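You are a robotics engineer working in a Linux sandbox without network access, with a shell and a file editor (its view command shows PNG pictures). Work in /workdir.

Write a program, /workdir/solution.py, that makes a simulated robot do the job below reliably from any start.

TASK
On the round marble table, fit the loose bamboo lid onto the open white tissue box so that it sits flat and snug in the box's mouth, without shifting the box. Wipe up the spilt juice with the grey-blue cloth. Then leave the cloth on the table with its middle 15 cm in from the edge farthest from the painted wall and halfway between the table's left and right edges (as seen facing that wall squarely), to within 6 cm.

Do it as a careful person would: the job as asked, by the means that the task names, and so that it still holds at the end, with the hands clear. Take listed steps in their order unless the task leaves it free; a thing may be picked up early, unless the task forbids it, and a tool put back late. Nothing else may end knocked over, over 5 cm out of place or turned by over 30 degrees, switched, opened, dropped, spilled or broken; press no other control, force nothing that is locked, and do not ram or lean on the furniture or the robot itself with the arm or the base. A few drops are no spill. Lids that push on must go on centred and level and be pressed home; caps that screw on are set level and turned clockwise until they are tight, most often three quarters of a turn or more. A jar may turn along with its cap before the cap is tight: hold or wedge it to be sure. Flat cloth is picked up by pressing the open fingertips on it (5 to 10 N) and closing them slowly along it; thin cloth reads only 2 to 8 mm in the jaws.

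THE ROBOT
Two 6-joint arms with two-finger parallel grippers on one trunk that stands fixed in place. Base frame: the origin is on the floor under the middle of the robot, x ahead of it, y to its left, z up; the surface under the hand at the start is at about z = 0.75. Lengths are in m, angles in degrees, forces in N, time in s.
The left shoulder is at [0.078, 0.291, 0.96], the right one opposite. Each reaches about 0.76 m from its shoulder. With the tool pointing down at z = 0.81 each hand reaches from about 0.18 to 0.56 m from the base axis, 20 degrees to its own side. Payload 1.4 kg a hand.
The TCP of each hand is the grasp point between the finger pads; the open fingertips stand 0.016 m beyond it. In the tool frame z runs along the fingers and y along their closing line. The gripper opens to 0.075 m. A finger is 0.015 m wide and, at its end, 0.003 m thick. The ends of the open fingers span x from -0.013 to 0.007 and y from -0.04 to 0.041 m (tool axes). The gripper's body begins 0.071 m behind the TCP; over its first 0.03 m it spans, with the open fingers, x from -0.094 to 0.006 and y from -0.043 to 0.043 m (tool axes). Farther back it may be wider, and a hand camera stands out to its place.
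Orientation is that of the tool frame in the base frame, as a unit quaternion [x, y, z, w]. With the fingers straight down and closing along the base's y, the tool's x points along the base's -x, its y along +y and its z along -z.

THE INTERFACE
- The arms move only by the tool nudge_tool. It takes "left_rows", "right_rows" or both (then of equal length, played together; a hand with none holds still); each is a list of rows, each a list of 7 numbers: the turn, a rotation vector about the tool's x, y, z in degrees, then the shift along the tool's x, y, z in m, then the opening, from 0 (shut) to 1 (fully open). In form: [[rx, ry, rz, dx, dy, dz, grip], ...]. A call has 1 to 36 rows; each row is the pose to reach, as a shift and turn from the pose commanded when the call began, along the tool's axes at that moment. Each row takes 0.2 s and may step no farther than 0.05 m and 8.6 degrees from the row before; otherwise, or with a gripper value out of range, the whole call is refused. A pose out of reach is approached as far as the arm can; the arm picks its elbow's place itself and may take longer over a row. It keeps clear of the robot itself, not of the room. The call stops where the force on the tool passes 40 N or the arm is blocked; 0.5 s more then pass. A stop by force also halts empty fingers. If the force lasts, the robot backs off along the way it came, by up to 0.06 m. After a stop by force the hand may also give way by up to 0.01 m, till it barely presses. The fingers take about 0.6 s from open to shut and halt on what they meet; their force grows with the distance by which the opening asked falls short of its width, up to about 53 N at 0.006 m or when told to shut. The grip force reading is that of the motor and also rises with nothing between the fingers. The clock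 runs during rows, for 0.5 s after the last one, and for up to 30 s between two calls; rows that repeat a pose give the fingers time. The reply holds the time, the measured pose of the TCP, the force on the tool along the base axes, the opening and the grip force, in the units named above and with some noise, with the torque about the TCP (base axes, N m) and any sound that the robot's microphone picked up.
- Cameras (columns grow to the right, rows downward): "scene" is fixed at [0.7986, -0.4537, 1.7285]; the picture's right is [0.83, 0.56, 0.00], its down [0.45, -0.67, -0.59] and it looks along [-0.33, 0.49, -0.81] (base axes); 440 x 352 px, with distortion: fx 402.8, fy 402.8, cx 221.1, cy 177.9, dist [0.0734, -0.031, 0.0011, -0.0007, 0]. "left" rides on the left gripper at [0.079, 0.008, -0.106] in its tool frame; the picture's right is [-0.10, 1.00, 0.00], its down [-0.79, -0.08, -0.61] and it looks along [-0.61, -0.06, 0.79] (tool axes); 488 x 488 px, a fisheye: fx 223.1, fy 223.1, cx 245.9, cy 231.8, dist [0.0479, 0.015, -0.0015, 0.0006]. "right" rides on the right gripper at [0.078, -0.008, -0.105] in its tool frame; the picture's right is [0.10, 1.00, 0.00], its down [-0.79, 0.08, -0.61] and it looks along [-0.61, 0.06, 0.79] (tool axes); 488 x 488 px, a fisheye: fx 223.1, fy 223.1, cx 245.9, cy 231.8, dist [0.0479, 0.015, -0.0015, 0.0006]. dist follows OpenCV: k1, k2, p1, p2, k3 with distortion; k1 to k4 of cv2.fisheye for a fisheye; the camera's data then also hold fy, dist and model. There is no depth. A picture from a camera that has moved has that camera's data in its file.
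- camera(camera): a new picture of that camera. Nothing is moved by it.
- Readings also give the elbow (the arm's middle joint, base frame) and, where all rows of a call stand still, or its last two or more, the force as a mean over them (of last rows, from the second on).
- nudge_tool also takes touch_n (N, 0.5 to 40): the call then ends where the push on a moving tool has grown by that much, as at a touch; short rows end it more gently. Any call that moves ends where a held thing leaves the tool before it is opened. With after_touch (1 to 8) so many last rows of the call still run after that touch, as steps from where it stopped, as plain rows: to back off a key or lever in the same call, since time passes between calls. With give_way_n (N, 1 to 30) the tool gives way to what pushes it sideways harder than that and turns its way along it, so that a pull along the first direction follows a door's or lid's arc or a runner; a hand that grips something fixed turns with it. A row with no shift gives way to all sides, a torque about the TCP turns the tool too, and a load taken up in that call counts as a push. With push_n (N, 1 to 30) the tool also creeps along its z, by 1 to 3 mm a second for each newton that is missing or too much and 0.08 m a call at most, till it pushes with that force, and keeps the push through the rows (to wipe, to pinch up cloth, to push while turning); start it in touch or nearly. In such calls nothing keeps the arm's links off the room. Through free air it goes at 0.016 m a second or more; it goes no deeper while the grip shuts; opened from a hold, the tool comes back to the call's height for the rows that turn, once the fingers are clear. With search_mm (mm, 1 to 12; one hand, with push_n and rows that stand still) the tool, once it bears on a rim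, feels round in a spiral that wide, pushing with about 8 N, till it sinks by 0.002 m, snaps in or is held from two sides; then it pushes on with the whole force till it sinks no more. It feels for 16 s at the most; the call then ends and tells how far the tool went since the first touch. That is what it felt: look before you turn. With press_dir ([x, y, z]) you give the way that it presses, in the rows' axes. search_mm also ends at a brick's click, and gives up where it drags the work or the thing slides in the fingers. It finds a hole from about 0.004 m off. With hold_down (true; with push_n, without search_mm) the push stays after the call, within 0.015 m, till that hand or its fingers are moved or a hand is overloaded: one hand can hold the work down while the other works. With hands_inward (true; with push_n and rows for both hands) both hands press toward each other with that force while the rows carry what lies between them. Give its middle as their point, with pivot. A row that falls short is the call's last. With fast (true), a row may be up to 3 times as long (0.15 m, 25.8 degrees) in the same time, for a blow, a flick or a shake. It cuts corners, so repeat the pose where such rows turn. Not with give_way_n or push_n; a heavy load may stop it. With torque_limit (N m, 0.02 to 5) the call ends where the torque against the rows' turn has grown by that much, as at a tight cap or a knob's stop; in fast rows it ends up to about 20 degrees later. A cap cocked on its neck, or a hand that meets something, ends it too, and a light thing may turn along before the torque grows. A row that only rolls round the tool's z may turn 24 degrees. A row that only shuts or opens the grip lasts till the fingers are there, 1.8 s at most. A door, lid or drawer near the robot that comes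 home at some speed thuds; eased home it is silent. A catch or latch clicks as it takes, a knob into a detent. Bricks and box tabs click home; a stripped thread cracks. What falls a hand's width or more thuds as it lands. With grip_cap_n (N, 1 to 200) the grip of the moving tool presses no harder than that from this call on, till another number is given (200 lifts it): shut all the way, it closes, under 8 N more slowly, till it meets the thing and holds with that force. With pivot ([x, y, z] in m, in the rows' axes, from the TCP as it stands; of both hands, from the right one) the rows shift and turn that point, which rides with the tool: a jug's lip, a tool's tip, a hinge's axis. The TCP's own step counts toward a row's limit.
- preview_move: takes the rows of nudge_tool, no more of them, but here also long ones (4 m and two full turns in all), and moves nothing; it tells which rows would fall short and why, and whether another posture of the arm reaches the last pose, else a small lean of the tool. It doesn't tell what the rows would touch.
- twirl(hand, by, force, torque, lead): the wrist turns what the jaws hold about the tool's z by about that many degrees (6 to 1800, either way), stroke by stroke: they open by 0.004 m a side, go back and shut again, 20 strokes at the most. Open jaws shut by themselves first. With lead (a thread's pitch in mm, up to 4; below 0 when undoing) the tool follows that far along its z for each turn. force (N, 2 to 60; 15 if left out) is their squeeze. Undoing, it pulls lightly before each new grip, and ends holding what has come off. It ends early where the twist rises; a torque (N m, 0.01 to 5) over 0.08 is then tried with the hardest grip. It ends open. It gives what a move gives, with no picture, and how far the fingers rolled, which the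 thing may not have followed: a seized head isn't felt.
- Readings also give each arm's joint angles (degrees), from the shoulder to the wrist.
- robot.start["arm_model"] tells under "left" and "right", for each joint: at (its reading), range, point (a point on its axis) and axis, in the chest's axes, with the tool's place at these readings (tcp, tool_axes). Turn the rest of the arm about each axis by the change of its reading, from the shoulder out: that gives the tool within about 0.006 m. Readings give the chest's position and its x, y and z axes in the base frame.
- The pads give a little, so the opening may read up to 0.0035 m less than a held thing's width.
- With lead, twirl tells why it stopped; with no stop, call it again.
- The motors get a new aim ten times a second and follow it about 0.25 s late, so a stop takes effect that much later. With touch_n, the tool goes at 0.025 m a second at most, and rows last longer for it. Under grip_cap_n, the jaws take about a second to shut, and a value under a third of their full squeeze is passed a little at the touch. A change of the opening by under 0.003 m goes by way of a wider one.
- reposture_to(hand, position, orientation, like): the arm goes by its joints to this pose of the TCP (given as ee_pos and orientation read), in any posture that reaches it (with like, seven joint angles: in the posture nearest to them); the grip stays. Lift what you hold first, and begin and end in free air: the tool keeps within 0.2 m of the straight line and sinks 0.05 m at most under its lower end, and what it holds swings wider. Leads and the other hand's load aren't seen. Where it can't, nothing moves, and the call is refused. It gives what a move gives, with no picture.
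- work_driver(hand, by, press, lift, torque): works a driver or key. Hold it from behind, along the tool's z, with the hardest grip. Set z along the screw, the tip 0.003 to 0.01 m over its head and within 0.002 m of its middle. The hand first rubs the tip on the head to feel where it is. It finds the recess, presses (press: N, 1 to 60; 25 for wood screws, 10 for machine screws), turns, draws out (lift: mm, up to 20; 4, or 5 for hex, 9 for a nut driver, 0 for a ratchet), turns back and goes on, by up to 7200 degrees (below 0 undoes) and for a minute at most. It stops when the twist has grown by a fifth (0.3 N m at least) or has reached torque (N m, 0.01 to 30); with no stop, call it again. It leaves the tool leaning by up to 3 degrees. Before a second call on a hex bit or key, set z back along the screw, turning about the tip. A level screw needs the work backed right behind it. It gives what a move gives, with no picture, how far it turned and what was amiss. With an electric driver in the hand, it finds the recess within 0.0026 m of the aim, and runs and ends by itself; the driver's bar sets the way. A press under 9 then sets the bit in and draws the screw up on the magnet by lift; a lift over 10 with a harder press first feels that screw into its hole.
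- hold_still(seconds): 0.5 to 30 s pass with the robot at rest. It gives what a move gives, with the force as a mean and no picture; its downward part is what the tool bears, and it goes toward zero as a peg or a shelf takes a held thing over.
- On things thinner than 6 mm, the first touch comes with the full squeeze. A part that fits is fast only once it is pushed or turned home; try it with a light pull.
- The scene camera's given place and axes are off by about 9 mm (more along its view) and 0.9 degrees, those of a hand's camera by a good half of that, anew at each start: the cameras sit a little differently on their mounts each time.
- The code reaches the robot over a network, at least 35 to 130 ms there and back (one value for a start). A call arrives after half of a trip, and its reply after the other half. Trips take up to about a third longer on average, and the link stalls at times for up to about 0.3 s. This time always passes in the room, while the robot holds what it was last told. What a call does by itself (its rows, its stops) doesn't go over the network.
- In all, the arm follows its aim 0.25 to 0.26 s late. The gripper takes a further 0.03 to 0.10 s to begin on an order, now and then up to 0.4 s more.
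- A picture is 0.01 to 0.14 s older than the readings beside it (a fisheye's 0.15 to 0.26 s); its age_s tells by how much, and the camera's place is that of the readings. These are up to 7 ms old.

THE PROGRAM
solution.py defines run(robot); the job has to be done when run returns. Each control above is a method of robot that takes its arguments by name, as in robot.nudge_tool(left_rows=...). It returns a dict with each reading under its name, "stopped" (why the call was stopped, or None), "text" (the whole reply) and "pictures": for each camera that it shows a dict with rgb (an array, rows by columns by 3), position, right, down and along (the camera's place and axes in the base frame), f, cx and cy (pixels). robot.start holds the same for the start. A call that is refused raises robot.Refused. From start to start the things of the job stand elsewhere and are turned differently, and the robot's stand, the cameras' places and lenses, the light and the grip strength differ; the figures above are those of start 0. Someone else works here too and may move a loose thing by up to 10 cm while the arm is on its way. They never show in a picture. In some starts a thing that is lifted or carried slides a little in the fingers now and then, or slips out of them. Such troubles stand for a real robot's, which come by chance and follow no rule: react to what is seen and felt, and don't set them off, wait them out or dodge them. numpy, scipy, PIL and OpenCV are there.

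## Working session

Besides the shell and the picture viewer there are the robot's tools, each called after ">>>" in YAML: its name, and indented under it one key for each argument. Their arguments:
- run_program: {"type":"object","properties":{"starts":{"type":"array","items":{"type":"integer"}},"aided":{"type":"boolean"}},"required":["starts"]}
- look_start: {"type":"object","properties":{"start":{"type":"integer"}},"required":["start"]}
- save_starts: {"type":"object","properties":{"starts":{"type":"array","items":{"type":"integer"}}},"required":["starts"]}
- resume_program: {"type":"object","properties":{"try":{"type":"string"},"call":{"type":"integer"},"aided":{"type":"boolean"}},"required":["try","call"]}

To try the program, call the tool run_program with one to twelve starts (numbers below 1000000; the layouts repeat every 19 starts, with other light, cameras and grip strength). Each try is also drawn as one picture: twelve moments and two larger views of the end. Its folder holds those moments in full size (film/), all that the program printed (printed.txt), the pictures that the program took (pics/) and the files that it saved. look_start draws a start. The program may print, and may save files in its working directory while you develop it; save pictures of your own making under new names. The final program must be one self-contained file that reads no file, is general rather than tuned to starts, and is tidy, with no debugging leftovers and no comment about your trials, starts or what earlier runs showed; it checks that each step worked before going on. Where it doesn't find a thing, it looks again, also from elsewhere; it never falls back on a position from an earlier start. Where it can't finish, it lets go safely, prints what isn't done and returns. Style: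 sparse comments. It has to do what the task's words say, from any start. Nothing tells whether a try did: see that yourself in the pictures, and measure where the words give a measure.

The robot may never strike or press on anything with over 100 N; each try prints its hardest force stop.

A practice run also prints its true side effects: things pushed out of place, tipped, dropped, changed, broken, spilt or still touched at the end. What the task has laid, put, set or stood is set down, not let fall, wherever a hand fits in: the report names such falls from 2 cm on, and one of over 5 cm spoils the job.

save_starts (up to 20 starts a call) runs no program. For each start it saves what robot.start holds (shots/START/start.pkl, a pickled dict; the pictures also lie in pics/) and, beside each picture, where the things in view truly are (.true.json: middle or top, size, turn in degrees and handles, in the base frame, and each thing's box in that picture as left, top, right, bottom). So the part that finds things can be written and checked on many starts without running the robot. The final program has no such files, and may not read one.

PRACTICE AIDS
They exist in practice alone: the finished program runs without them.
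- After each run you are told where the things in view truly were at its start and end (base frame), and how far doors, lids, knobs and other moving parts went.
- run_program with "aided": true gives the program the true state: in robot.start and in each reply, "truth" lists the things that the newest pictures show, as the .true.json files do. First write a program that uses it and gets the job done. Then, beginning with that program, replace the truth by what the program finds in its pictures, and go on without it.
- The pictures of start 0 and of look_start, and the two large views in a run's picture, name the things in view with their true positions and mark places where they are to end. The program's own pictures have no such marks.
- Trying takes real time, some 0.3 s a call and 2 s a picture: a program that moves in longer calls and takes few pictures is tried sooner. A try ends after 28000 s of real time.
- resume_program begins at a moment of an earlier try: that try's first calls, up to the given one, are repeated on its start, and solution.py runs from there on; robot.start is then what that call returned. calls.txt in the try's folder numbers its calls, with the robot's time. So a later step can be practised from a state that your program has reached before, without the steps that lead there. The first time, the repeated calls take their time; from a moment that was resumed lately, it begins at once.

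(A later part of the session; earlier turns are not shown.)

View /workdir/tmp/g.png

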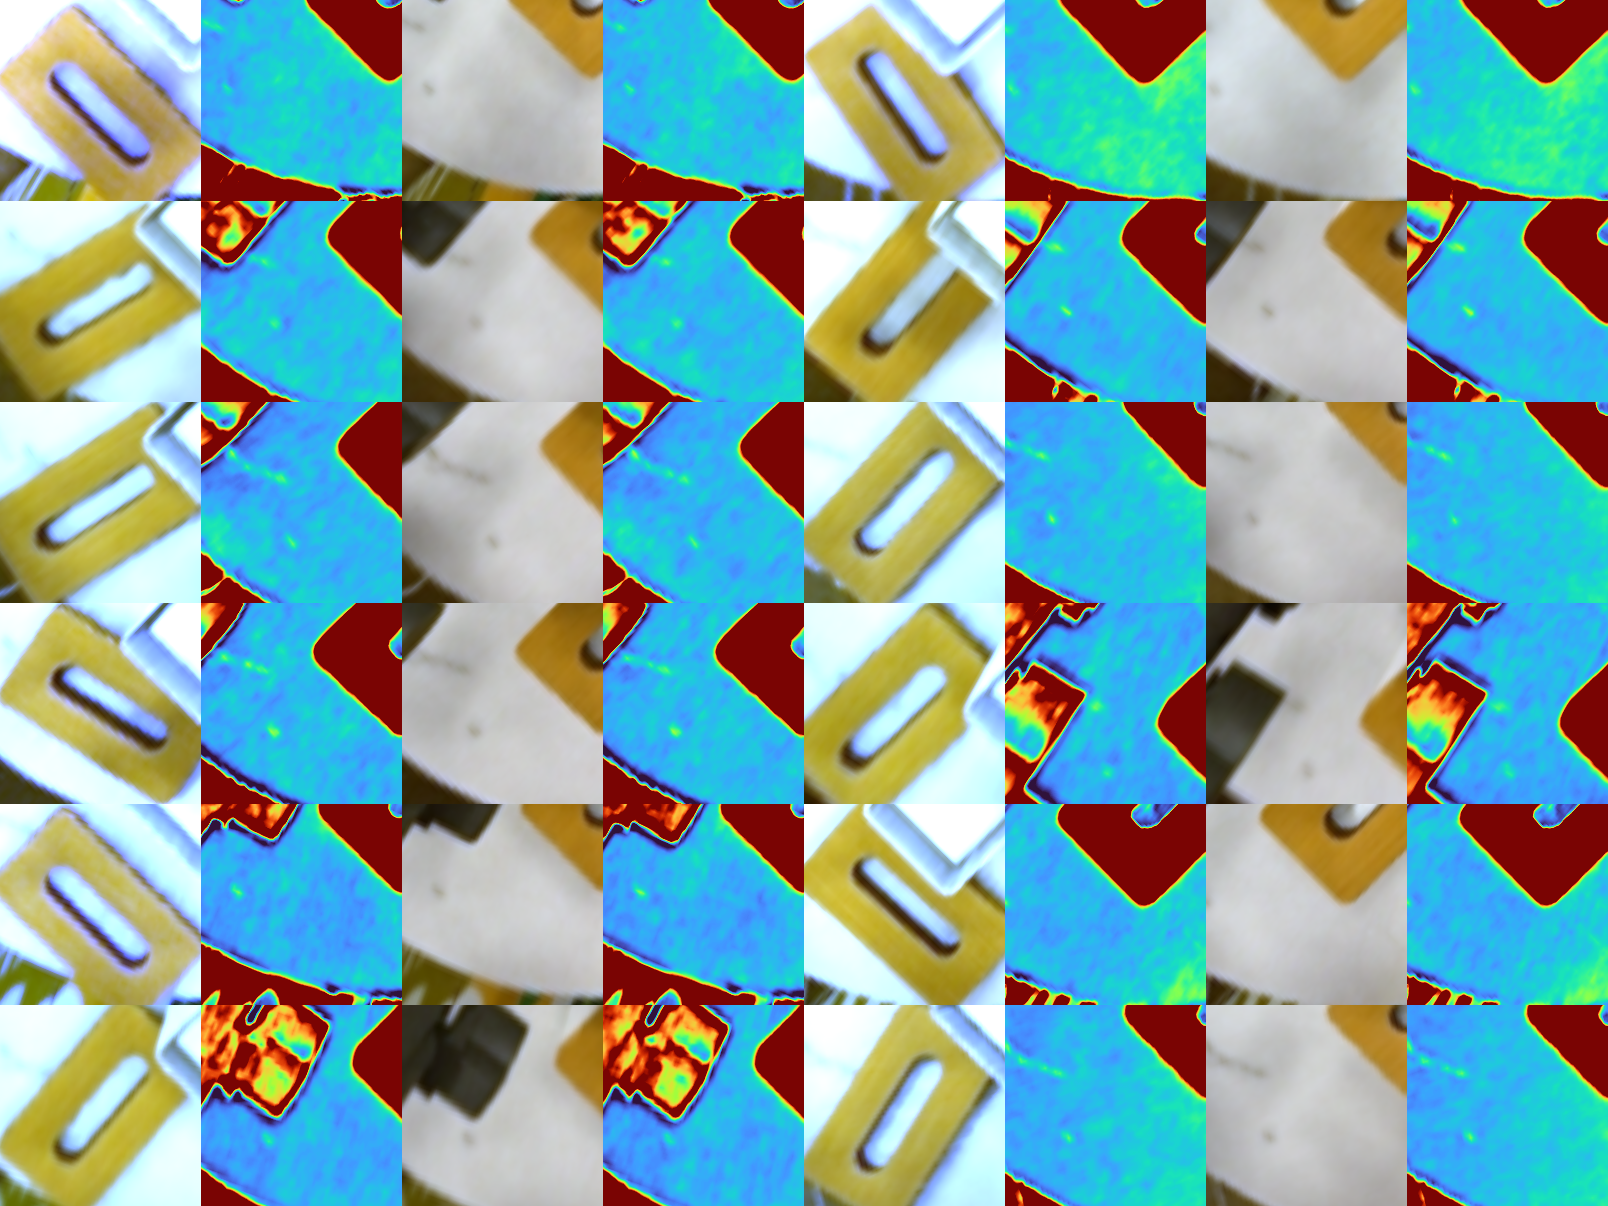

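```bash
cd /workdir; ls; ls runs | tail -20; wc -l src/*.py; cat tmp/mk.sh; cat src/base.py src/cam.py
```

```text
pics
runs
shots
solution.py
src
start0
tmp
012_start0
013_start0
014_start11
014_start6
015_start11
015_start6
016_start11
016_start6
017_start0
017_start1
017_start10
017_start12
017_start13
017_start2
017_start3
017_start4
017_start5
017_start7
017_start8
017_start9
  145 src/arm.py
  132 src/base.py
  124 src/cam.py
   54 src/dbg.py
   44 src/exp1.py
   24 src/exp2.py
   28 src/exp3.py
   19 src/exp4.py
   40 src/exp5.py
   76 src/exp6.py
   24 src/exp7.py
   30 src/exph.py
  190 src/find.py
  497 src/job.py
  111 src/track.py
 1538 total
#!/bin/bash
cd /workdir; cat src/base.py src/cam.py src/track.py src/find.py src/arm.py src/job.py "$@" > solution.py; python -c "import ast;ast.parse(open('solution.py').read())"
"""Fit the bamboo lid on the tissue box, wipe up the juice and leave the cloth at its place.

The left hand carries the lid while the right hand's camera guides it; then the right hand wipes.
Poses are 4 x 4 matrices in the base frame; lengths are in metres, angles in radians.
"""
import copy
import functools
import itertools

import cv2
import numpy as np
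from scipy.spatial.transform import Rotation

UP = np.array([0.0, 0.0, 1.0])
TABLE_Z = 0.75
LID = dict(length=0.226, width=0.126, corner=0.0132, plate=0.008, height=0.013, slot=0.144, gap=0.0338)
BOX = dict(length=0.2224, width=0.1234, corner=0.0142, height=0.082, wall=0.003, taper=0.004, tissues=(0.193, 0.096))
RIM_Z = TABLE_Z + BOX["height"]
CLOTH_Z = TABLE_Z + 0.018
CLOTH_INSET = 0.15
HAND_CAMERA = np.array([0.079, 0.0, -0.106])
HAND_SHAPE = np.array(
    [(x, y, z) for y in (-0.043, 0, 0.043) for x, z in
     [(-0.013, 0.016), (0.007, 0.016), (0.007, -0.03), (-0.045, -0.025), (0.006, -0.071), (-0.094, -0.071)]]
    + [HAND_CAMERA + corner for corner in itertools.product((-0.022, 0.022), repeat=3)])


class GiveUp(Exception):
    pass


# Geometry

def unit(v):
    return v / np.linalg.norm(v, axis=-1, keepdims=True)


def rot(v):
    return cv2.Rodrigues(np.asarray(v, float))[0]


def rotvec(R):
    return Rotation.from_matrix(R).as_rotvec()


def pose(p, R=np.eye(3)):
    T = np.eye(4)
    T[:3, :3], T[:3, 3] = R, p
    return T


def level(p, yaw):
    return pose(p, rot(UP * yaw))


def turn_about(p, turn):
    return pose(p - rot(turn) @ p, rot(turn))


def shifted(T, shift):
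    return pose(T[:3, 3] + shift, T[:3, :3])


def at_height(T, z):
    return shifted(T, UP * (z - T[2, 3]))


def moved_as(T, start, end):
    """A pose shifted and turned as much as it takes to get from the start to the end."""
    return pose(T[:3, 3] + (end - start)[:3, 3], end[:3, :3] @ start[:3, :3].T @ T[:3, :3])


def heading(T):
    return np.arctan2(T[1, 0], T[0, 0])


def carry(T, P):
    return np.asarray(P) @ T[:3, :3].T + T[:3, 3]


def apart(A, B):
    """Level distance between two poses, and the angle between them."""
    return np.linalg.norm((A - B)[:2, 3]), np.linalg.norm(rotvec(A[:3, :3] @ B[:3, :3].T))


def facing_like(T, yaw):
    """The pose of a symmetric thing with its length pointing the way nearer to the yaw."""
    return T if np.cos(heading(T) - yaw) >= 0 else T @ level([0, 0, 0], np.pi)


def tool_axes(yaw, lean):
    """Fingers down, leaning so that they point toward the yaw."""
    return rot(UP * yaw) @ rot([0, -lean, 0]) @ np.diag([-1.0, 1.0, -1.0])


def between(A, B, step):
    shift, turn = B[:3, 3] - A[:3, 3], rotvec(B[:3, :3] @ A[:3, :3].T)
    n = int(np.ceil(max(np.linalg.norm(shift) / step, np.linalg.norm(turn) / min(0.13, 5 * step), 1e-6)))
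    return [pose(A[:3, 3] + shift * k / n, rot(turn * k / n) @ A[:3, :3]) for k in range(1, n + 1)]


def clearance(hand, box):
    """Distance of the open hand from the box."""
    half = np.array([BOX["length"], BOX["width"], BOX["height"] + LID["plate"]]) / 2
    out = np.abs(carry(np.linalg.inv(box) @ hand, HAND_SHAPE) + UP * (BOX["height"] - half[2])) - half
    return np.min(np.linalg.norm(np.maximum(out, 0), axis=1) + np.minimum(out.max(1), 0))


def lid_corners(T):
    return carry(T, [(a * LID["length"] / 2, b * LID["width"] / 2, 0) for a in (-1, 1) for b in (-1, 1)])


def lies_on_table(lid):
    return lid_corners(lid)[:, 2].max() < TABLE_Z + 0.055


@functools.cache
def rounded(length, width, radius, spacing):
    """Points and outward normals round a rounded rectangle."""
    a, b = length / 2 - radius, width / 2 - radius
    corners = np.array([(a, b, 0), (-a, b, 0), (-a, -b, 0), (a, -b, 0)])
    points, angles = [], []
    for i, (start, end) in enumerate(zip(corners, np.roll(corners, -1, 0))):
        n = max(2, round(np.pi / 2 * radius / spacing))
        points += [start] * n
        angles += [i + (k + 0.5) / n for k in range(n)]
        n = round(np.linalg.norm(end - start) / spacing)
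        points += [start + (end - start) * (k + 0.5) / n for k in range(n)]
        angles += [i + 1] * n
    angles = np.array(angles) * np.pi / 2
    normals = np.c_[np.cos(angles), np.sin(angles), 0 * angles]
    return np.array(points) + radius * normals, normals


# Pictures

def sample(image, uv):
    uv = np.clip(uv, -50, 5000).astype(np.float32)
    return cv2.remap(image, uv[..., 0], uv[..., 1], cv2.INTER_LINEAR, borderMode=cv2.BORDER_CONSTANT)


def tint(rgb):
    """Red over green, green over blue, and brightness, as logarithms."""
    L = np.log(rgb + 3.0)
    return np.stack([L[..., 0] - L[..., 1], L[..., 1] - L[..., 2], L[..., 1]], -1)


def band(x, lo, hi, soft):
    return np.clip((x - lo) / soft + 0.5, 0, 1) * np.clip((hi - x) / soft + 0.5, 0, 1)


# The colour tests take tints less that of the marble, which cancels the light and the camera's cast.

def woody(t):
    return band(t[..., 0], 0.16, 0.6, 0.08) * band(t[..., 1], 0.4, 2.5, 0.2)


def stony(t):
    return band(t[..., 0], -0.09, 0.13, 0.05) * band(t[..., 1], -0.18, 0.27, 0.1) * band(t[..., 2], -0.85, 3, 0.3)


def cloth_like(t):
    """Bluer and darker than the marble, also where juice has stained it."""
    return (band(t[..., 1] + 0.15 * np.maximum(t[..., 2], -0.6), -0.8, -0.16, 0.06)
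            * band(t[..., 0], -0.4, 0.1, 0.04) * band(t[..., 2], -1.4, -0.12, 0.1))


def juice_like(t):
    return band(t[..., 0], 0.13, 0.7, 0.05) * band(t[..., 1], 0.15, 1.3, 0.1) * band(t[..., 2], -1.2, 0.3, 0.2)


class View:
    def __init__(self, picture):
        self.p = np.array(picture["position"], float)
        self.R = Rotation.from_matrix(np.array([picture[k] for k in ("right", "down", "along")], float).T).as_matrix()
        self.f = np.array([picture["f"], picture.get("fy", picture["f"])], float)
        self.c = np.array([picture["cx"], picture["cy"]], float)
        self.k = np.array(picture.get("dist", np.zeros(5)), float)
        self.fisheye = picture.get("model") == "fisheye"
        self.soft = cv2.GaussianBlur(np.asarray(picture["rgb"], np.float32), (0, 0), 0.6)
        h, w = self.soft.shape[:2]
        y, x = np.mgrid[:h, :w]
        self.seen = ((x > 1) & (y > 1) & (x < w - 2) & (y < h - 2)).astype(np.float32)
        if self.fisheye:
            self.seen *= np.hypot(x - self.c[0], y - self.c[1]) < 1.17 * self.f[0]
        t = tint(self.soft)
        self.marble = self.marble_tint(t, (self.seen > 0), np.stack([x, y], -1))

    def marble_tint(self, t, seen, pixels):
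        """The commonest bright colour among what lies at the table's height before the robot."""
        t, pixels = t[::3, ::3][seen[::3, ::3]], pixels[::3, ::3][seen[::3, ::3]]
        rays = self.rays(pixels)
        places = self.p + rays * ((TABLE_Z - self.p[2]) / np.minimum(rays[:, 2:], -1e-3))
        t = t[(np.linalg.norm(places[:, :2] - [0.55, 0], axis=1) < 0.45) & (t[:, 1] < 1.1)]
        if len(t) < 50:
            return np.full(3, 9.0)
        t = t[t[:, 2] > np.percentile(t[:, 2], 90) - 0.45]
        middle = np.median(t, 0)
        for width in (0.4, 0.2, 0.1):
            middle = np.average(t, 0, np.exp(-np.linalg.norm((t - middle) * [2, 1, 0], axis=1) / width))
        return middle

    def moved(self, T):
        other = copy.copy(self)
        other.p, other.R = carry(T, self.p), T[:3, :3] @ self.R
        return other

    def masked(self, cover):
        other = copy.copy(self)
        other.seen = self.seen * (cv2.dilate(cover.astype(np.uint8), np.ones((3, 3)), iterations=1 + self.fisheye) == 0)
        return other

    def without(self, points):
        """The same view, blind where a convex thing with these points covers it."""
        hull = cv2.convexHull(np.round(np.clip(self.project(points), -3000, 3000)).astype(np.int32))
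        return self.masked(cv2.fillConvexPoly(np.zeros(self.seen.shape, np.uint8), hull, 1))

    def without_hands(self):
        t = tint(self.soft) - self.marble
        dark = (t[..., 2] < -0.9) & (t[..., 0] < 0.14)
        return self.masked(cv2.morphologyEx(dark.astype(np.uint8), cv2.MORPH_OPEN, np.ones((4, 4))))

    def project(self, P):
        c, k = (np.asarray(P) - self.p) @ self.R, self.k
        if self.fisheye:
            r = np.hypot(c[..., 0], c[..., 1]) + 1e-12
            t = np.arctan2(r, c[..., 2])
            s = t * t
            xy = c[..., :2] * (t * (1 + s * (k[0] + s * (k[1] + s * (k[2] + s * k[3])))) / r)[..., None]
        else:
            z = np.maximum(c[..., 2], 1e-3)
            x, y = c[..., 0] / z, c[..., 1] / z
            s = np.minimum(x * x + y * y, 1.5)
            g = 1 + s * (k[0] + s * (k[1] + s * k[4]))
            xy = np.stack([x * g + 2 * k[2] * x * y + k[3] * (s + 2 * x * x),
                           y * g + k[2] * (s + 2 * y * y) + 2 * k[3] * x * y], -1)
        return xy * self.f + self.c

    def rays(self, uv):
        xy = (np.asarray(uv, float) - self.c) / self.f
        if self.fisheye:
            d = np.hypot(*xy.T) + 1e-12
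            t = np.linspace(0, 1.7, 400)
            t = np.interp(d, t * (1 + np.polyval(np.r_[self.k[3::-1], 0], t * t)), t)
            c = np.c_[xy * (np.sin(t) / d)[:, None], np.cos(t)]
        else:
            c = np.c_[cv2.undistortPoints(xy[:, None], np.eye(3), self.k)[:, 0], np.ones(len(xy))]
        return c / np.linalg.norm(c, axis=1)[:, None] @ self.R.T

    def flatten(self, frame, half, step):
        """A square of the frame's plane: its tints, where it is seen, and its places."""
        s = np.arange(-half, half + step / 2, step)
        a, b = np.meshgrid(s, s)
        P = carry(frame, np.stack([a, b, 0 * a], -1))
        uv = self.project(P)
        return tint(sample(self.soft, uv)) - self.marble, sample(self.seen, uv) > 0.99, P
```

```bash
cd /workdir; cat src/track.py src/arm.py
```

```text
# Fitting the lid and the box to their edges. Their frames lie in the middle of the top and of the rim.

ANY, BRIGHT, DARK, WOOD = range(4)


def edges(P, across, kind, keep=slice(None), along=None, weight=1.0):
    """Rows of point, direction along the edge, direction out across it, what lies inside it, and weight."""
    along = np.cross(UP, across) if along is None else np.broadcast_to(along, P.shape)
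    return np.c_[P, along, across, np.full(len(P), kind), np.full(len(P), weight)][keep]


def facing(P, normals, eye):
    return np.sum(normals * (eye - P), 1) / np.linalg.norm(eye - P, axis=1)


def lid_edges(eye):
    P, n = rounded(LID["length"], LID["width"], LID["corner"], 0.003)
    S, m = rounded(LID["slot"], LID["gap"], LID["gap"] / 2, 0.003)
    near, near_slot = facing(P, n, eye) > 0, facing(S, m, eye) > 0
    return np.r_[edges(P, n, WOOD, ~near), edges(P - UP * LID["plate"], n, WOOD, near),
                 edges(S, -m, WOOD, near_slot), edges(S, -m, BRIGHT, ~near_slot)]


def box_edges(eye):
    P, n = rounded(BOX["length"], BOX["width"], BOX["corner"], 0.003)
    foot = P - UP * BOX["height"] - BOX["taper"] * n
    side = facing(P, n, eye)
    rows = [edges(P, n, BRIGHT), edges(P - BOX["wall"] * n, n, DARK), edges(foot, n, ANY, side > 0.15, weight=0.15)]
    for i in np.flatnonzero(side * np.roll(side, 1) < 0):
        upright = np.linspace(P[i], foot[i], 22)[1:-2]
        rows.append(edges(upright, np.tile(n[i], (len(upright), 1)), ANY, along=UP, weight=0.3))
    return np.concatenate(rows)


def filled_box_edges(eye):
    """With the tissues, which lie loose and so only serve to tell the box from other things."""
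    P, n = rounded(*BOX["tissues"], 0.002, 0.003)
    P = P - UP * 0.014
    at_rim = P + (eye - P) * (0.014 / (eye - P)[:, 2:])
    shown = (np.abs(at_rim[:, :2]) < np.array([BOX["length"], BOX["width"]]) / 2 - 0.005).all(1)
    return np.r_[box_edges(eye), edges(P, n, BRIGHT, shown)]


def lid_outline(T):
    P = rounded(LID["length"], LID["width"], LID["corner"], 0.006)[0]
    return carry(T, np.r_[P, P - UP * LID["plate"], P * [0.95, 0.91, 1] - UP * LID["height"]])


def box_outline(T):
    P = rounded(BOX["length"], BOX["width"], BOX["corner"], 0.006)[0]
    return carry(T, np.r_[P, P - UP * BOX["height"]])


def edges_across(view, E, T, reach):
    """Search the picture across each model edge; gives where edges lie along these lines and how well they suit."""
    uv = view.project(carry(T, E[:, :3]))
    along = view.project(carry(T, E[:, :3] + 1e-4 * E[:, 3:6])) - uv
    across = view.project(carry(T, E[:, :3] + 1e-4 * E[:, 6:9])) - uv
    length = np.linalg.norm(along, axis=1) + 1e-12
    along /= length[:, None]
    n = along[:, ::-1] * [1, -1]
    n *= np.where(np.sum(n * across, 1) < 0, -1, 1)[:, None]
    s = np.arange(-reach - 3, reach + 3.1, 0.5)
    at = uv[:, None] + s[None, :, None] * n[:, None]
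    c = sum(sample(view.soft, at + k * along[:, None]) for k in (-1, 0, 1)) / 3
    g = np.zeros_like(c)
    g[:, 1:-1] = (c[:, 2:] - c[:, :-2]) / (c[:, 2:] + c[:, :-2] + 40).mean(-1, keepdims=True)
    rise, kind = g.sum(-1) / np.sqrt(3), E[:, 9:10]
    score = np.select([kind == BRIGHT, kind == DARK], [-rise, rise], np.linalg.norm(g, axis=-1))
    wood = woody(tint(c) - view.marble)
    suits = np.where(kind == WOOD, np.roll(wood, 4, 1) * (1 - 0.8 * np.roll(wood, -4, 1)), 1.0)
    a, b = np.roll(score, 1, 1), np.roll(score, -1, 1)
    peak = (score > a) & (score >= b) & (np.abs(s) <= reach) & (sample(view.seen, at) > 0.99)
    where = s + 0.25 * np.clip((a - b) / np.minimum(a - 2 * score + b, -1e-9), -1, 1)
    merit = peak * suits * np.clip(score - 0.006, 0, None) / (np.abs(score) + 0.03)
    return uv, n, where, merit, E[:, 10] * np.minimum(1, length * 10)


def track(view, model, T, reaches, slack=(0.02, 0.08), flat=False):
    """Fit a pose, looking so many pixels far in each round; also gives the share of the edges that were found."""
    first = T
    prior = 1 / np.repeat(slack, 3) ** 2
    if flat:
        prior[2:5] = 1e12
    for reach in reaches:
        whole = model(carry(np.linalg.inv(T), view.p))
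        E = whole[sample(view.seen, view.project(carry(T, whole[:, :3]))[None])[0] > 0.99]
        if len(E) < 12:
            return first, 0.0
        uv, n, where, merit, weight = edges_across(view, E, T, reach)
        for spread in np.geomspace(0.7 * reach, max(0.25 * reach, 0.7), 6):
            P = carry(T, E[:, :3])
            now = view.project(P)
            gap = where - np.sum(n * (now - uv), 1)[:, None]
            vote = merit * np.exp(-0.5 * (gap / spread) ** 2)
            best = np.arange(len(E)), vote.argmax(1)
            w = vote[best] * weight / (1 + spread) ** 2
            D = np.stack([np.sum(n * (view.project(P + 1e-5 * a) - now), 1) for a in np.eye(3)], 1) / 1e-5
            J = np.c_[D, np.cross(P - T[:3, 3], D)]
            off = np.r_[T[:3, 3] - first[:3, 3], rotvec(T[:3, :3] @ first[:3, :3].T)]
            step = np.linalg.solve(J.T @ (J * w[:, None]) + np.diag(prior), J.T @ (w * gap[best]) - prior * off)
            T = pose(T[:3, 3] + step[:3], rot(step[3:]) @ T[:3, :3])
    found = np.minimum(merit[best] / 0.4, 1) * np.exp(-0.5 * (gap[best] / 1.2) ** 2)
    return T, np.average(found, weights=weight) * min(1.0, len(E) / len(whole) / 0.4)


def best_fit(view, model, starts, reaches, **options):
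    T = max((track(view, model, T, reaches, **options) for T in starts), key=lambda fit: fit[1])[0]
    return track(view, model, T, (3, 3, 2), **options)


# The arms

class Chain:
    def __init__(self, model, chest):
        self.use = [i for i, (lo, hi) in enumerate(model["range"]) if hi > lo]
        self.at = np.radians(model["at"])[self.use]
        self.lo, self.hi = (np.radians(model["range"])[self.use] + [0.02, -0.02]).T
        self.point = np.array(model["point"])[self.use] + chest
        self.axis = np.array(model["axis"])[self.use]
        self.tool = pose(np.array(model["tcp"]) + chest, np.array(model["tool_axes"]).T)

    def forward(self, q):
        """The tool's pose, and a point on each joint's axis with its direction."""
        T, points, axes = np.eye(4), [], []
        for axis, point, turn in zip(self.axis, self.point, q - self.at):
            points.append(carry(T, point))
            axes.append(T[:3, :3] @ axis)
            R = rot(axis * turn)
            T = T @ pose(point - R @ point, R)
        return T @ self.tool, np.array(points), np.array(axes)

    def solve(self, target, q):
        """The joint angles that come nearest to a pose, and whether they reach it."""
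        for _ in range(60):
            T, points, axes = self.forward(q)
            error = np.r_[(target - T)[:3, 3], 0.2 * rotvec(target[:3, :3] @ T[:3, :3].T)]
            if np.abs(error).max() < 2e-4:
                return q, True
            J = np.vstack([np.cross(axes, T[:3, 3] - points).T, 0.2 * axes.T])
            for _ in range(2):
                step = np.linalg.solve(J.T @ J + 2e-4 * np.eye(len(q)), J.T @ error)
                J[:, ((q <= self.lo) & (step < 0)) | ((q >= self.hi) & (step > 0))] = 0
            q = np.clip(q + step / max(1, np.abs(step).max() / 0.3), self.lo, self.hi)
        return q, False


class Arm:
    def __init__(self, robot, side):
        self.robot, self.side = robot, side
        self.chain = Chain(robot.start["arm_model"][side], np.array(robot.start["chest position"]))
        self.read(robot.start)
        self.aim, self.sure, self.grip = self.pose, True, 1.0
        self.outward = 1 if side == "left" else -1

    def read(self, reply):
        side = self.side
        self.pose = pose(reply[f"{side}_ee_pos"], Rotation.from_quat(reply[f"{side}_orientation"]).as_matrix())
        self.joints = reply[f"{side}_joint angles"]
        self.q = np.radians(self.joints)[self.chain.use]
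        self.opening = reply[f"{side}_opening"]

    def look(self):
        return View(self.robot.camera(camera=self.side)["pictures"][self.side])

    def reaches(self, *poses):
        return all(self.chain.solve(T, self.chain.at)[1] for T in poses)

    def bearing(self, T):
        d = T[:3, 3] - self.chain.point[0]
        return np.arctan2(d[1], d[0])

    def holds(self, least):
        return self.grip == 0 and self.opening > least

    def move(self, *targets, step=0.03, grip=None, rest=1):
        """Straight lines through the targets; tells whether all of the way was made."""
        self.grip = self.grip if grip is None else grip
        path = [self.aim]
        for T in targets:
            path += between(path[-1], T, step)
        path = (path[1:] or path) + [path[-1]] * rest
        for i in range(0, len(path), 36):
            steps = [np.linalg.inv(self.aim) @ T for T in path[i:i + 36]]
            rows = [np.r_[np.degrees(rotvec(D[:3, :3])), D[:3, 3], self.grip].tolist() for D in steps]
            reply = self.robot.nudge_tool(**{f"{self.side}_rows": rows})
            self.read(reply)
            self.aim = path[i + len(rows) - 1]
            if reply["stopped"] or "out of reach" in reply["text"]:
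                self.aim, self.sure = self.pose, False
                return False
        return True

    def go(self, T, **options):
        """A straight line where the arm can keep to one, else by the joints to the nearest pose that it reaches."""
        path = between(self.aim, T, 0.04)
        if not self.reaches(*path):
            start = self.chain.solve(self.aim, self.q)[0]
            end = self.chain.solve(T, self.chain.at)[0]
            path = [self.chain.forward(q)[0] for q in np.linspace(start, end, len(path) + 1)[1:]]
            return self.move(*path, **options)
        return self.move(T, **options)

    def travel(self, T, **options):
        """Through free air. After a stop the commanded pose is unknown, so it is set anew first."""
        if not self.sure:
            here = self.chain.forward(np.clip(self.q, self.chain.lo, self.chain.hi))[0]
            try:
                self.read(self.robot.reposture_to(hand=self.side, position=here[:3, 3].tolist(), like=list(self.joints),
                                                  orientation=Rotation.from_matrix(here[:3, :3]).as_quat().tolist()))
                self.aim, self.sure = here, True
            except self.robot.Refused:
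                pass
        return self.go(T, **options)

    def rise(self, z, **options):
        return self.aim[2, 3] >= z or self.go(at_height(self.aim, z), **options)

    def press(self, lag):
        """Sink till something bears the tool; the soft joints press harder the more the command lies below it."""
        for _ in range(12):
            z = self.pose[2, 3]
            if not self.move(at_height(self.aim, z - lag), step=0.006) or z - self.pose[2, 3] < 0.001:
                return

    def touch_down(self):
        self.press(0.01)
        self.move(at_height(self.aim, self.pose[2, 3] + 0.002))

    def settle(self):
        for _ in range(5):
            before = self.pose
            self.move(rest=3)
            if np.abs(before - self.pose).max() < 0.002:
                return

    def run_up(self, T):
        """Joint offsets from which to come down on a pose, so that friction holds each joint back alike each time."""
        q = self.chain.solve(T, self.q)[0]
        up = self.chain.solve(shifted(T, UP * 0.025), q)[0] - q
        return np.where(up < 0, -1, 1) * np.maximum(np.abs(up), np.radians([0.8, 2.0, 2.0, 1.5, 1.2, 1.2]))

    def come_down(self, T, run_up):
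        chain = self.chain
        start = chain.forward(np.clip(chain.solve(T, self.q)[0] + run_up, chain.lo, chain.hi))[0]
        return self.go(start, step=0.02, rest=0) and self.go(T, step=0.004)

    def park(self):
        self.rise(RIM_Z + 0.09)
        self.travel(pose([0.24, 0.42 if self.side == "left" else -0.22, 1.02], tool_axes(0, 0)))

    def lookouts(self):
        for x, y, yaw, lean in ((0.4, 0.2, 0.4, 0.4), (0.33, 0.3, 0.0, 0.1), (0.5, 0.2, 0.9, 0.7)):
            yield pose([x, y * self.outward, 1.02], tool_axes(-yaw * self.outward, lean))
```

```bash
cd /workdir; cat src/find.py
```

```text
# Finding things

CELL = 0.003


def pattern_grid():
    """Places on a grid a little larger than the lid."""
    return np.meshgrid(*[np.arange(-int(half / CELL), int(half / CELL) + 1) * CELL for half in (0.13, 0.08)])


def inside(length, width, radius):
    """Depth inside a rounded rectangle on the pattern's grid."""
    a, b = (np.abs(s) - size / 2 + radius for s, size in zip(pattern_grid(), (length, width)))
    return radius - np.hypot(np.maximum(a, 0), np.maximum(b, 0)) - np.minimum(np.maximum(a, b), 0)


def correlate(image, pattern):
    return cv2.filter2D(image.astype(np.float32), -1, pattern.astype(np.float32), borderType=cv2.BORDER_CONSTANT)


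def lid_match(t, seen, eye):
    outer = inside(LID["length"], LID["width"], LID["corner"])
    slot = inside(LID["slot"], LID["gap"], LID["gap"] / 2)
    pattern = ((outer > 0) & (slot < 0)) - 0.7 * ((outer < -0.003) & (outer > -0.016)) - 1.0 * (slot > 0.006)
    return correlate((2 * woody(t) - 1) * seen, pattern)


def box_match(t, seen, eye):
    """The rim's and the tissues' edges, each with its bright side, round a pale middle."""
    E = filled_box_edges(eye)
    E = E[E[:, 9] != ANY]
    places = E[:, :3] - (eye - E[:, :3]) * (E[:, 2:3] / (eye - E[:, :3])[:, 2:])
    rises = E[:, 6:8] * np.where(E[:, 9:10] == DARK, 1, -1)
    a, b = pattern_grid()
    bins = [np.r_[s, s[-1] + CELL] - CELL / 2 for s in (b[:, 0], a[0])]
    slopes = np.gradient(cv2.GaussianBlur(t[..., 2], (0, 0), 0.5))[::-1]
    score = 0
    for axis, sign in itertools.product((0, 1), (-1, 1)):
        slope = np.clip(sign * slopes[axis] - 0.7 * np.abs(slopes[1 - axis]), 0, None)
        edge = cv2.GaussianBlur(cv2.dilate(slope / (slope + 0.02) * seen, np.ones((2, 2))), (0, 0), 0.7)
        score += correlate(edge, np.histogram2d(places[:, 1], places[:, 0], bins, weights=sign * rises[:, axis] > 0.8)[0])
    middle = inside(BOX["length"], BOX["width"], BOX["corner"]) > 0
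    return score / len(E) - correlate((1 - stony(t * [1, 1, 0])) * seen, middle) / middle.sum()


def candidates(view, match, centre, radius, yaws, count):
    """The level poses near a point at which a pattern suits best."""
    found = []
    for yaw in yaws:
        frame = level(centre, yaw)
        t, seen, P = view.flatten(frame, radius + 0.13, CELL)
        score = match(t, seen, carry(np.linalg.inv(frame), view.p))
        score = np.where(np.linalg.norm(P - centre, axis=-1) < radius, score, -1e9)
        tops = np.argwhere(score == cv2.dilate(score, np.ones((7, 7))))
        found += [(score[i, j], P[i, j], yaw) for i, j in tops[np.argsort(-score[tuple(tops.T)])[:3]]]
    kept = []
    for _, p, yaw in sorted(found, key=lambda f: -f[0]):
        if len(kept) < count and all(np.linalg.norm(p - q) + 0.06 * abs(yaw - y) > 0.008 for q, y in kept):
            kept.append((p, yaw))
    return [level(p, yaw) for p, yaw in kept]


def yaws_about(yaw, spread=np.pi / 2):
    return yaw + np.arange(-spread, spread + 1e-6, np.radians(4))


def tipped_candidates(view, match, centre, radius, yaws, tips, count):
    """The same for a camera that may point higher or lower than it reads, by these angles."""
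    axis = np.cross(UP, centre - view.p)
    for tip in tips:
        fix = turn_about(view.p, tip * unit(axis))
        for T in candidates(view.moved(fix), match, centre, radius, yaws, count):
            yield np.linalg.inv(fix) @ T


def find_box(view, near, radius, yaws):
    """A hand's camera knows its own place less well than the fixed one, so its fits are left free to tilt."""
    flat = not view.fisheye
    tips = [0] if flat else np.radians(np.arange(-12, 13, 3))
    starts = tipped_candidates(view, box_match, near, radius, yaws, tips, 16 if flat else 3)
    T, share = best_fit(view, filled_box_edges, starts, (4, 3, 2) if flat else (10, 7, 4, 3), flat=flat)
    return track(view, box_edges, T, (3, 2), flat=flat)[0], share


def find_lid(view, near, radius, yaws, heights=(0,), slack=(0.02, 0.08)):
    flat, view = not view.fisheye, view.without_hands()
    tips = [0] if flat or len(heights) > 1 else np.radians([0, -6, 6])
    starts = [T for h in heights for T in tipped_candidates(view, lid_match, near + UP * h, radius, yaws, tips, 4)]
    return best_fit(view, lid_edges, starts, (4, 3, 2) if flat else (20, 14, 8, 4, 3), flat=flat, slack=slack)


def follow_lid(view, guess):
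    """The lid near a guess; where it isn't, it may have tipped about its width or length."""
    view = view.without_hands()
    fit = best_fit(view, lid_edges, [guess], (20, 14, 8, 4, 3))
    if fit[1] < 0.75:
        tips = [(0, a, 0) for a in (-0.3, -0.15, 0, 0.15, 0.3, 0.5)] + [(a, 0, 0) for a in (-0.2, 0.2)]
        starts = [fit[0]] + [guess @ pose(UP * h, rot(tip)) for tip in tips for h in (-0.01, 0.01)]
        fit = best_fit(view, lid_edges, starts, (40, 25, 14, 8, 4, 3), slack=(0.03, 0.3))
    return facing_like(fit[0], heading(guess)), fit[1]


def find_table(view):
    """The middle and radius of the marble top, or None."""
    t, seen, P = view.flatten(level([0.55, 0, TABLE_Z], 0), 0.75, 0.005)
    top = cv2.morphologyEx(((stony(t) > 0.5) & seen).astype(np.uint8), cv2.MORPH_OPEN, np.ones((5, 5)))
    outlines = cv2.findContours(top, cv2.RETR_EXTERNAL, cv2.CHAIN_APPROX_NONE)[0]
    if not outlines:
        return None
    x, y = max(outlines, key=cv2.contourArea)[:, 0].T
    xy = P[y, x, :2][cv2.erode(seen.astype(np.uint8), np.ones((5, 5)))[y, x] > 0]
    if len(xy) < 100:
        return None

    def circle(q):
        c = np.linalg.lstsq(np.c_[2 * q, np.ones(len(q))], np.sum(q * q, 1), rcond=None)[0]
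        return c[:2], np.sqrt(abs(c[2] + c[:2] @ c[:2]))

    def on(centre, radius):
        return np.abs(np.linalg.norm(xy - centre, axis=1) - radius) < 0.008

    picks = np.random.default_rng(0).integers(len(xy), size=(300, 3))
    rim = max((on(*circle(xy[pick])) for pick in picks), key=np.sum)
    centre, radius = circle(xy[rim])
    round_enough = 0.25 < radius < 0.6 and rim.sum() * 0.0055 > 0.35 * 2 * np.pi * radius
    return (np.r_[centre, TABLE_Z], radius) if round_enough else None


def patches(view, like, centre, radius):
    """The places of each patch of a colour on a level disc, largest first."""
    t, seen, P = view.flatten(level(centre, 0), radius, CELL)
    mask = (like(cv2.GaussianBlur(t, (0, 0), 0.7)) > 0.5) & seen & (np.linalg.norm(P - centre, axis=-1) < radius)
    count, label = cv2.connectedComponents(cv2.dilate(mask.astype(np.uint8), np.ones((3, 3))))
    return sorted((P[mask & (label == i)] for i in range(1, count)), key=len, reverse=True)


def find_cloth(view, near, radius):
    """The middle of the cloth, or None."""
    found = patches(view, cloth_like, np.r_[near[:2], CLOTH_Z], radius)
    return found[0].mean(0) if found and len(found[0]) > 500 else None


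def find_wall(one, other, centre, radius):
    """The direction from the table to the upright painted plane on which two views agree, or None."""
    tints = [(tint(cv2.GaussianBlur(v.soft, (0, 0), 2.0)) - v.marble)[..., :2] * [2, 1] for v in (one, other)]
    painted = (np.linalg.norm(tints[0], axis=-1) > 0.4) & (one.soft.max(-1) > 40) & (one.seen > 0)
    if painted.sum() < 2000:
        return None
    busy = np.linalg.norm(np.gradient(tints[0], axis=(0, 1)), axis=(0, 3)) * painted
    y, x = np.argwhere(busy > np.percentile(busy[painted], 60))[::13].T
    rays, colours = one.rays(np.c_[x, y]), tints[0][y, x]
    distances = np.arange(radius - 0.04, radius + 0.4, 0.008)

    def agreement(n):
        reach = (distances[:, None] + (centre - one.p) @ n) / np.maximum(rays @ n, 1e-3)
        uv = other.project(one.p + reach[..., None] * rays)
        miss = np.linalg.norm(sample(tints[1], uv) - colours, axis=-1)
        return np.mean(np.exp(-miss / 0.15) * sample(other.seen, uv) * (reach > 0) * (reach < 2), 1).max()

    angles = np.radians(np.arange(0, 360, 2.0))
    normals = np.c_[np.cos(angles), np.sin(angles), 0 * angles]
    scores = np.array([agreement(n) for n in normals])
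    best = normals[scores.argmax()]
    return best if scores.max() > 1.4 * scores[normals @ best < np.cos(np.radians(25))].max() else None


def steadied(view, reference, near):
    """The view turned so that the still things round a point lie where the reference shows them, or None."""
    def detail(v):
        grey = np.log(v.soft.mean(-1) + 10)
        return np.clip(128 + 500 * (grey - cv2.GaussianBlur(grey, (0, 0), 4)), 0, 255).astype(np.uint8)

    clear = cv2.erode(np.uint8(reference.without_hands().seen * view.without_hands().seen > 0), np.ones((17, 17)))
    before = cv2.goodFeaturesToTrack(detail(reference), 400, 0.005, 7, mask=clear)
    if before is None:
        return None
    rays = reference.rays(before[:, 0])
    places = reference.p + rays * np.minimum(0.55, (TABLE_Z - reference.p[2]) / np.minimum(rays[:, 2:], -1e-3))
    after, found, _ = cv2.calcOpticalFlowPyrLK(detail(reference), detail(view), before, winSize=(15, 15), maxLevel=2,
                                               nextPts=np.float32(view.project(places)[:, None]),
                                               flags=cv2.OPTFLOW_USE_INITIAL_FLOW)
    seen, due = view.rays(after[:, 0]), unit(places - view.p)
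    weight = found[:, 0] * np.exp(4 * (due @ unit(near - view.p) - 1))
    turn = np.median(np.cross(seen, due), 0)
    for spread in (0.01, 0.005, 0.003, 0.002, 0.002):
        agree = np.exp(-0.5 * (np.linalg.norm(seen @ rot(turn).T - due, axis=1) / spread) ** 2)
        turn = Rotation.align_vectors(due, seen, weight * agree + 1e-9)[0].as_rotvec()
    return view.moved(turn_about(view.p, turn)) if agree.sum() > 20 and np.linalg.norm(turn) < 0.03 else None
```

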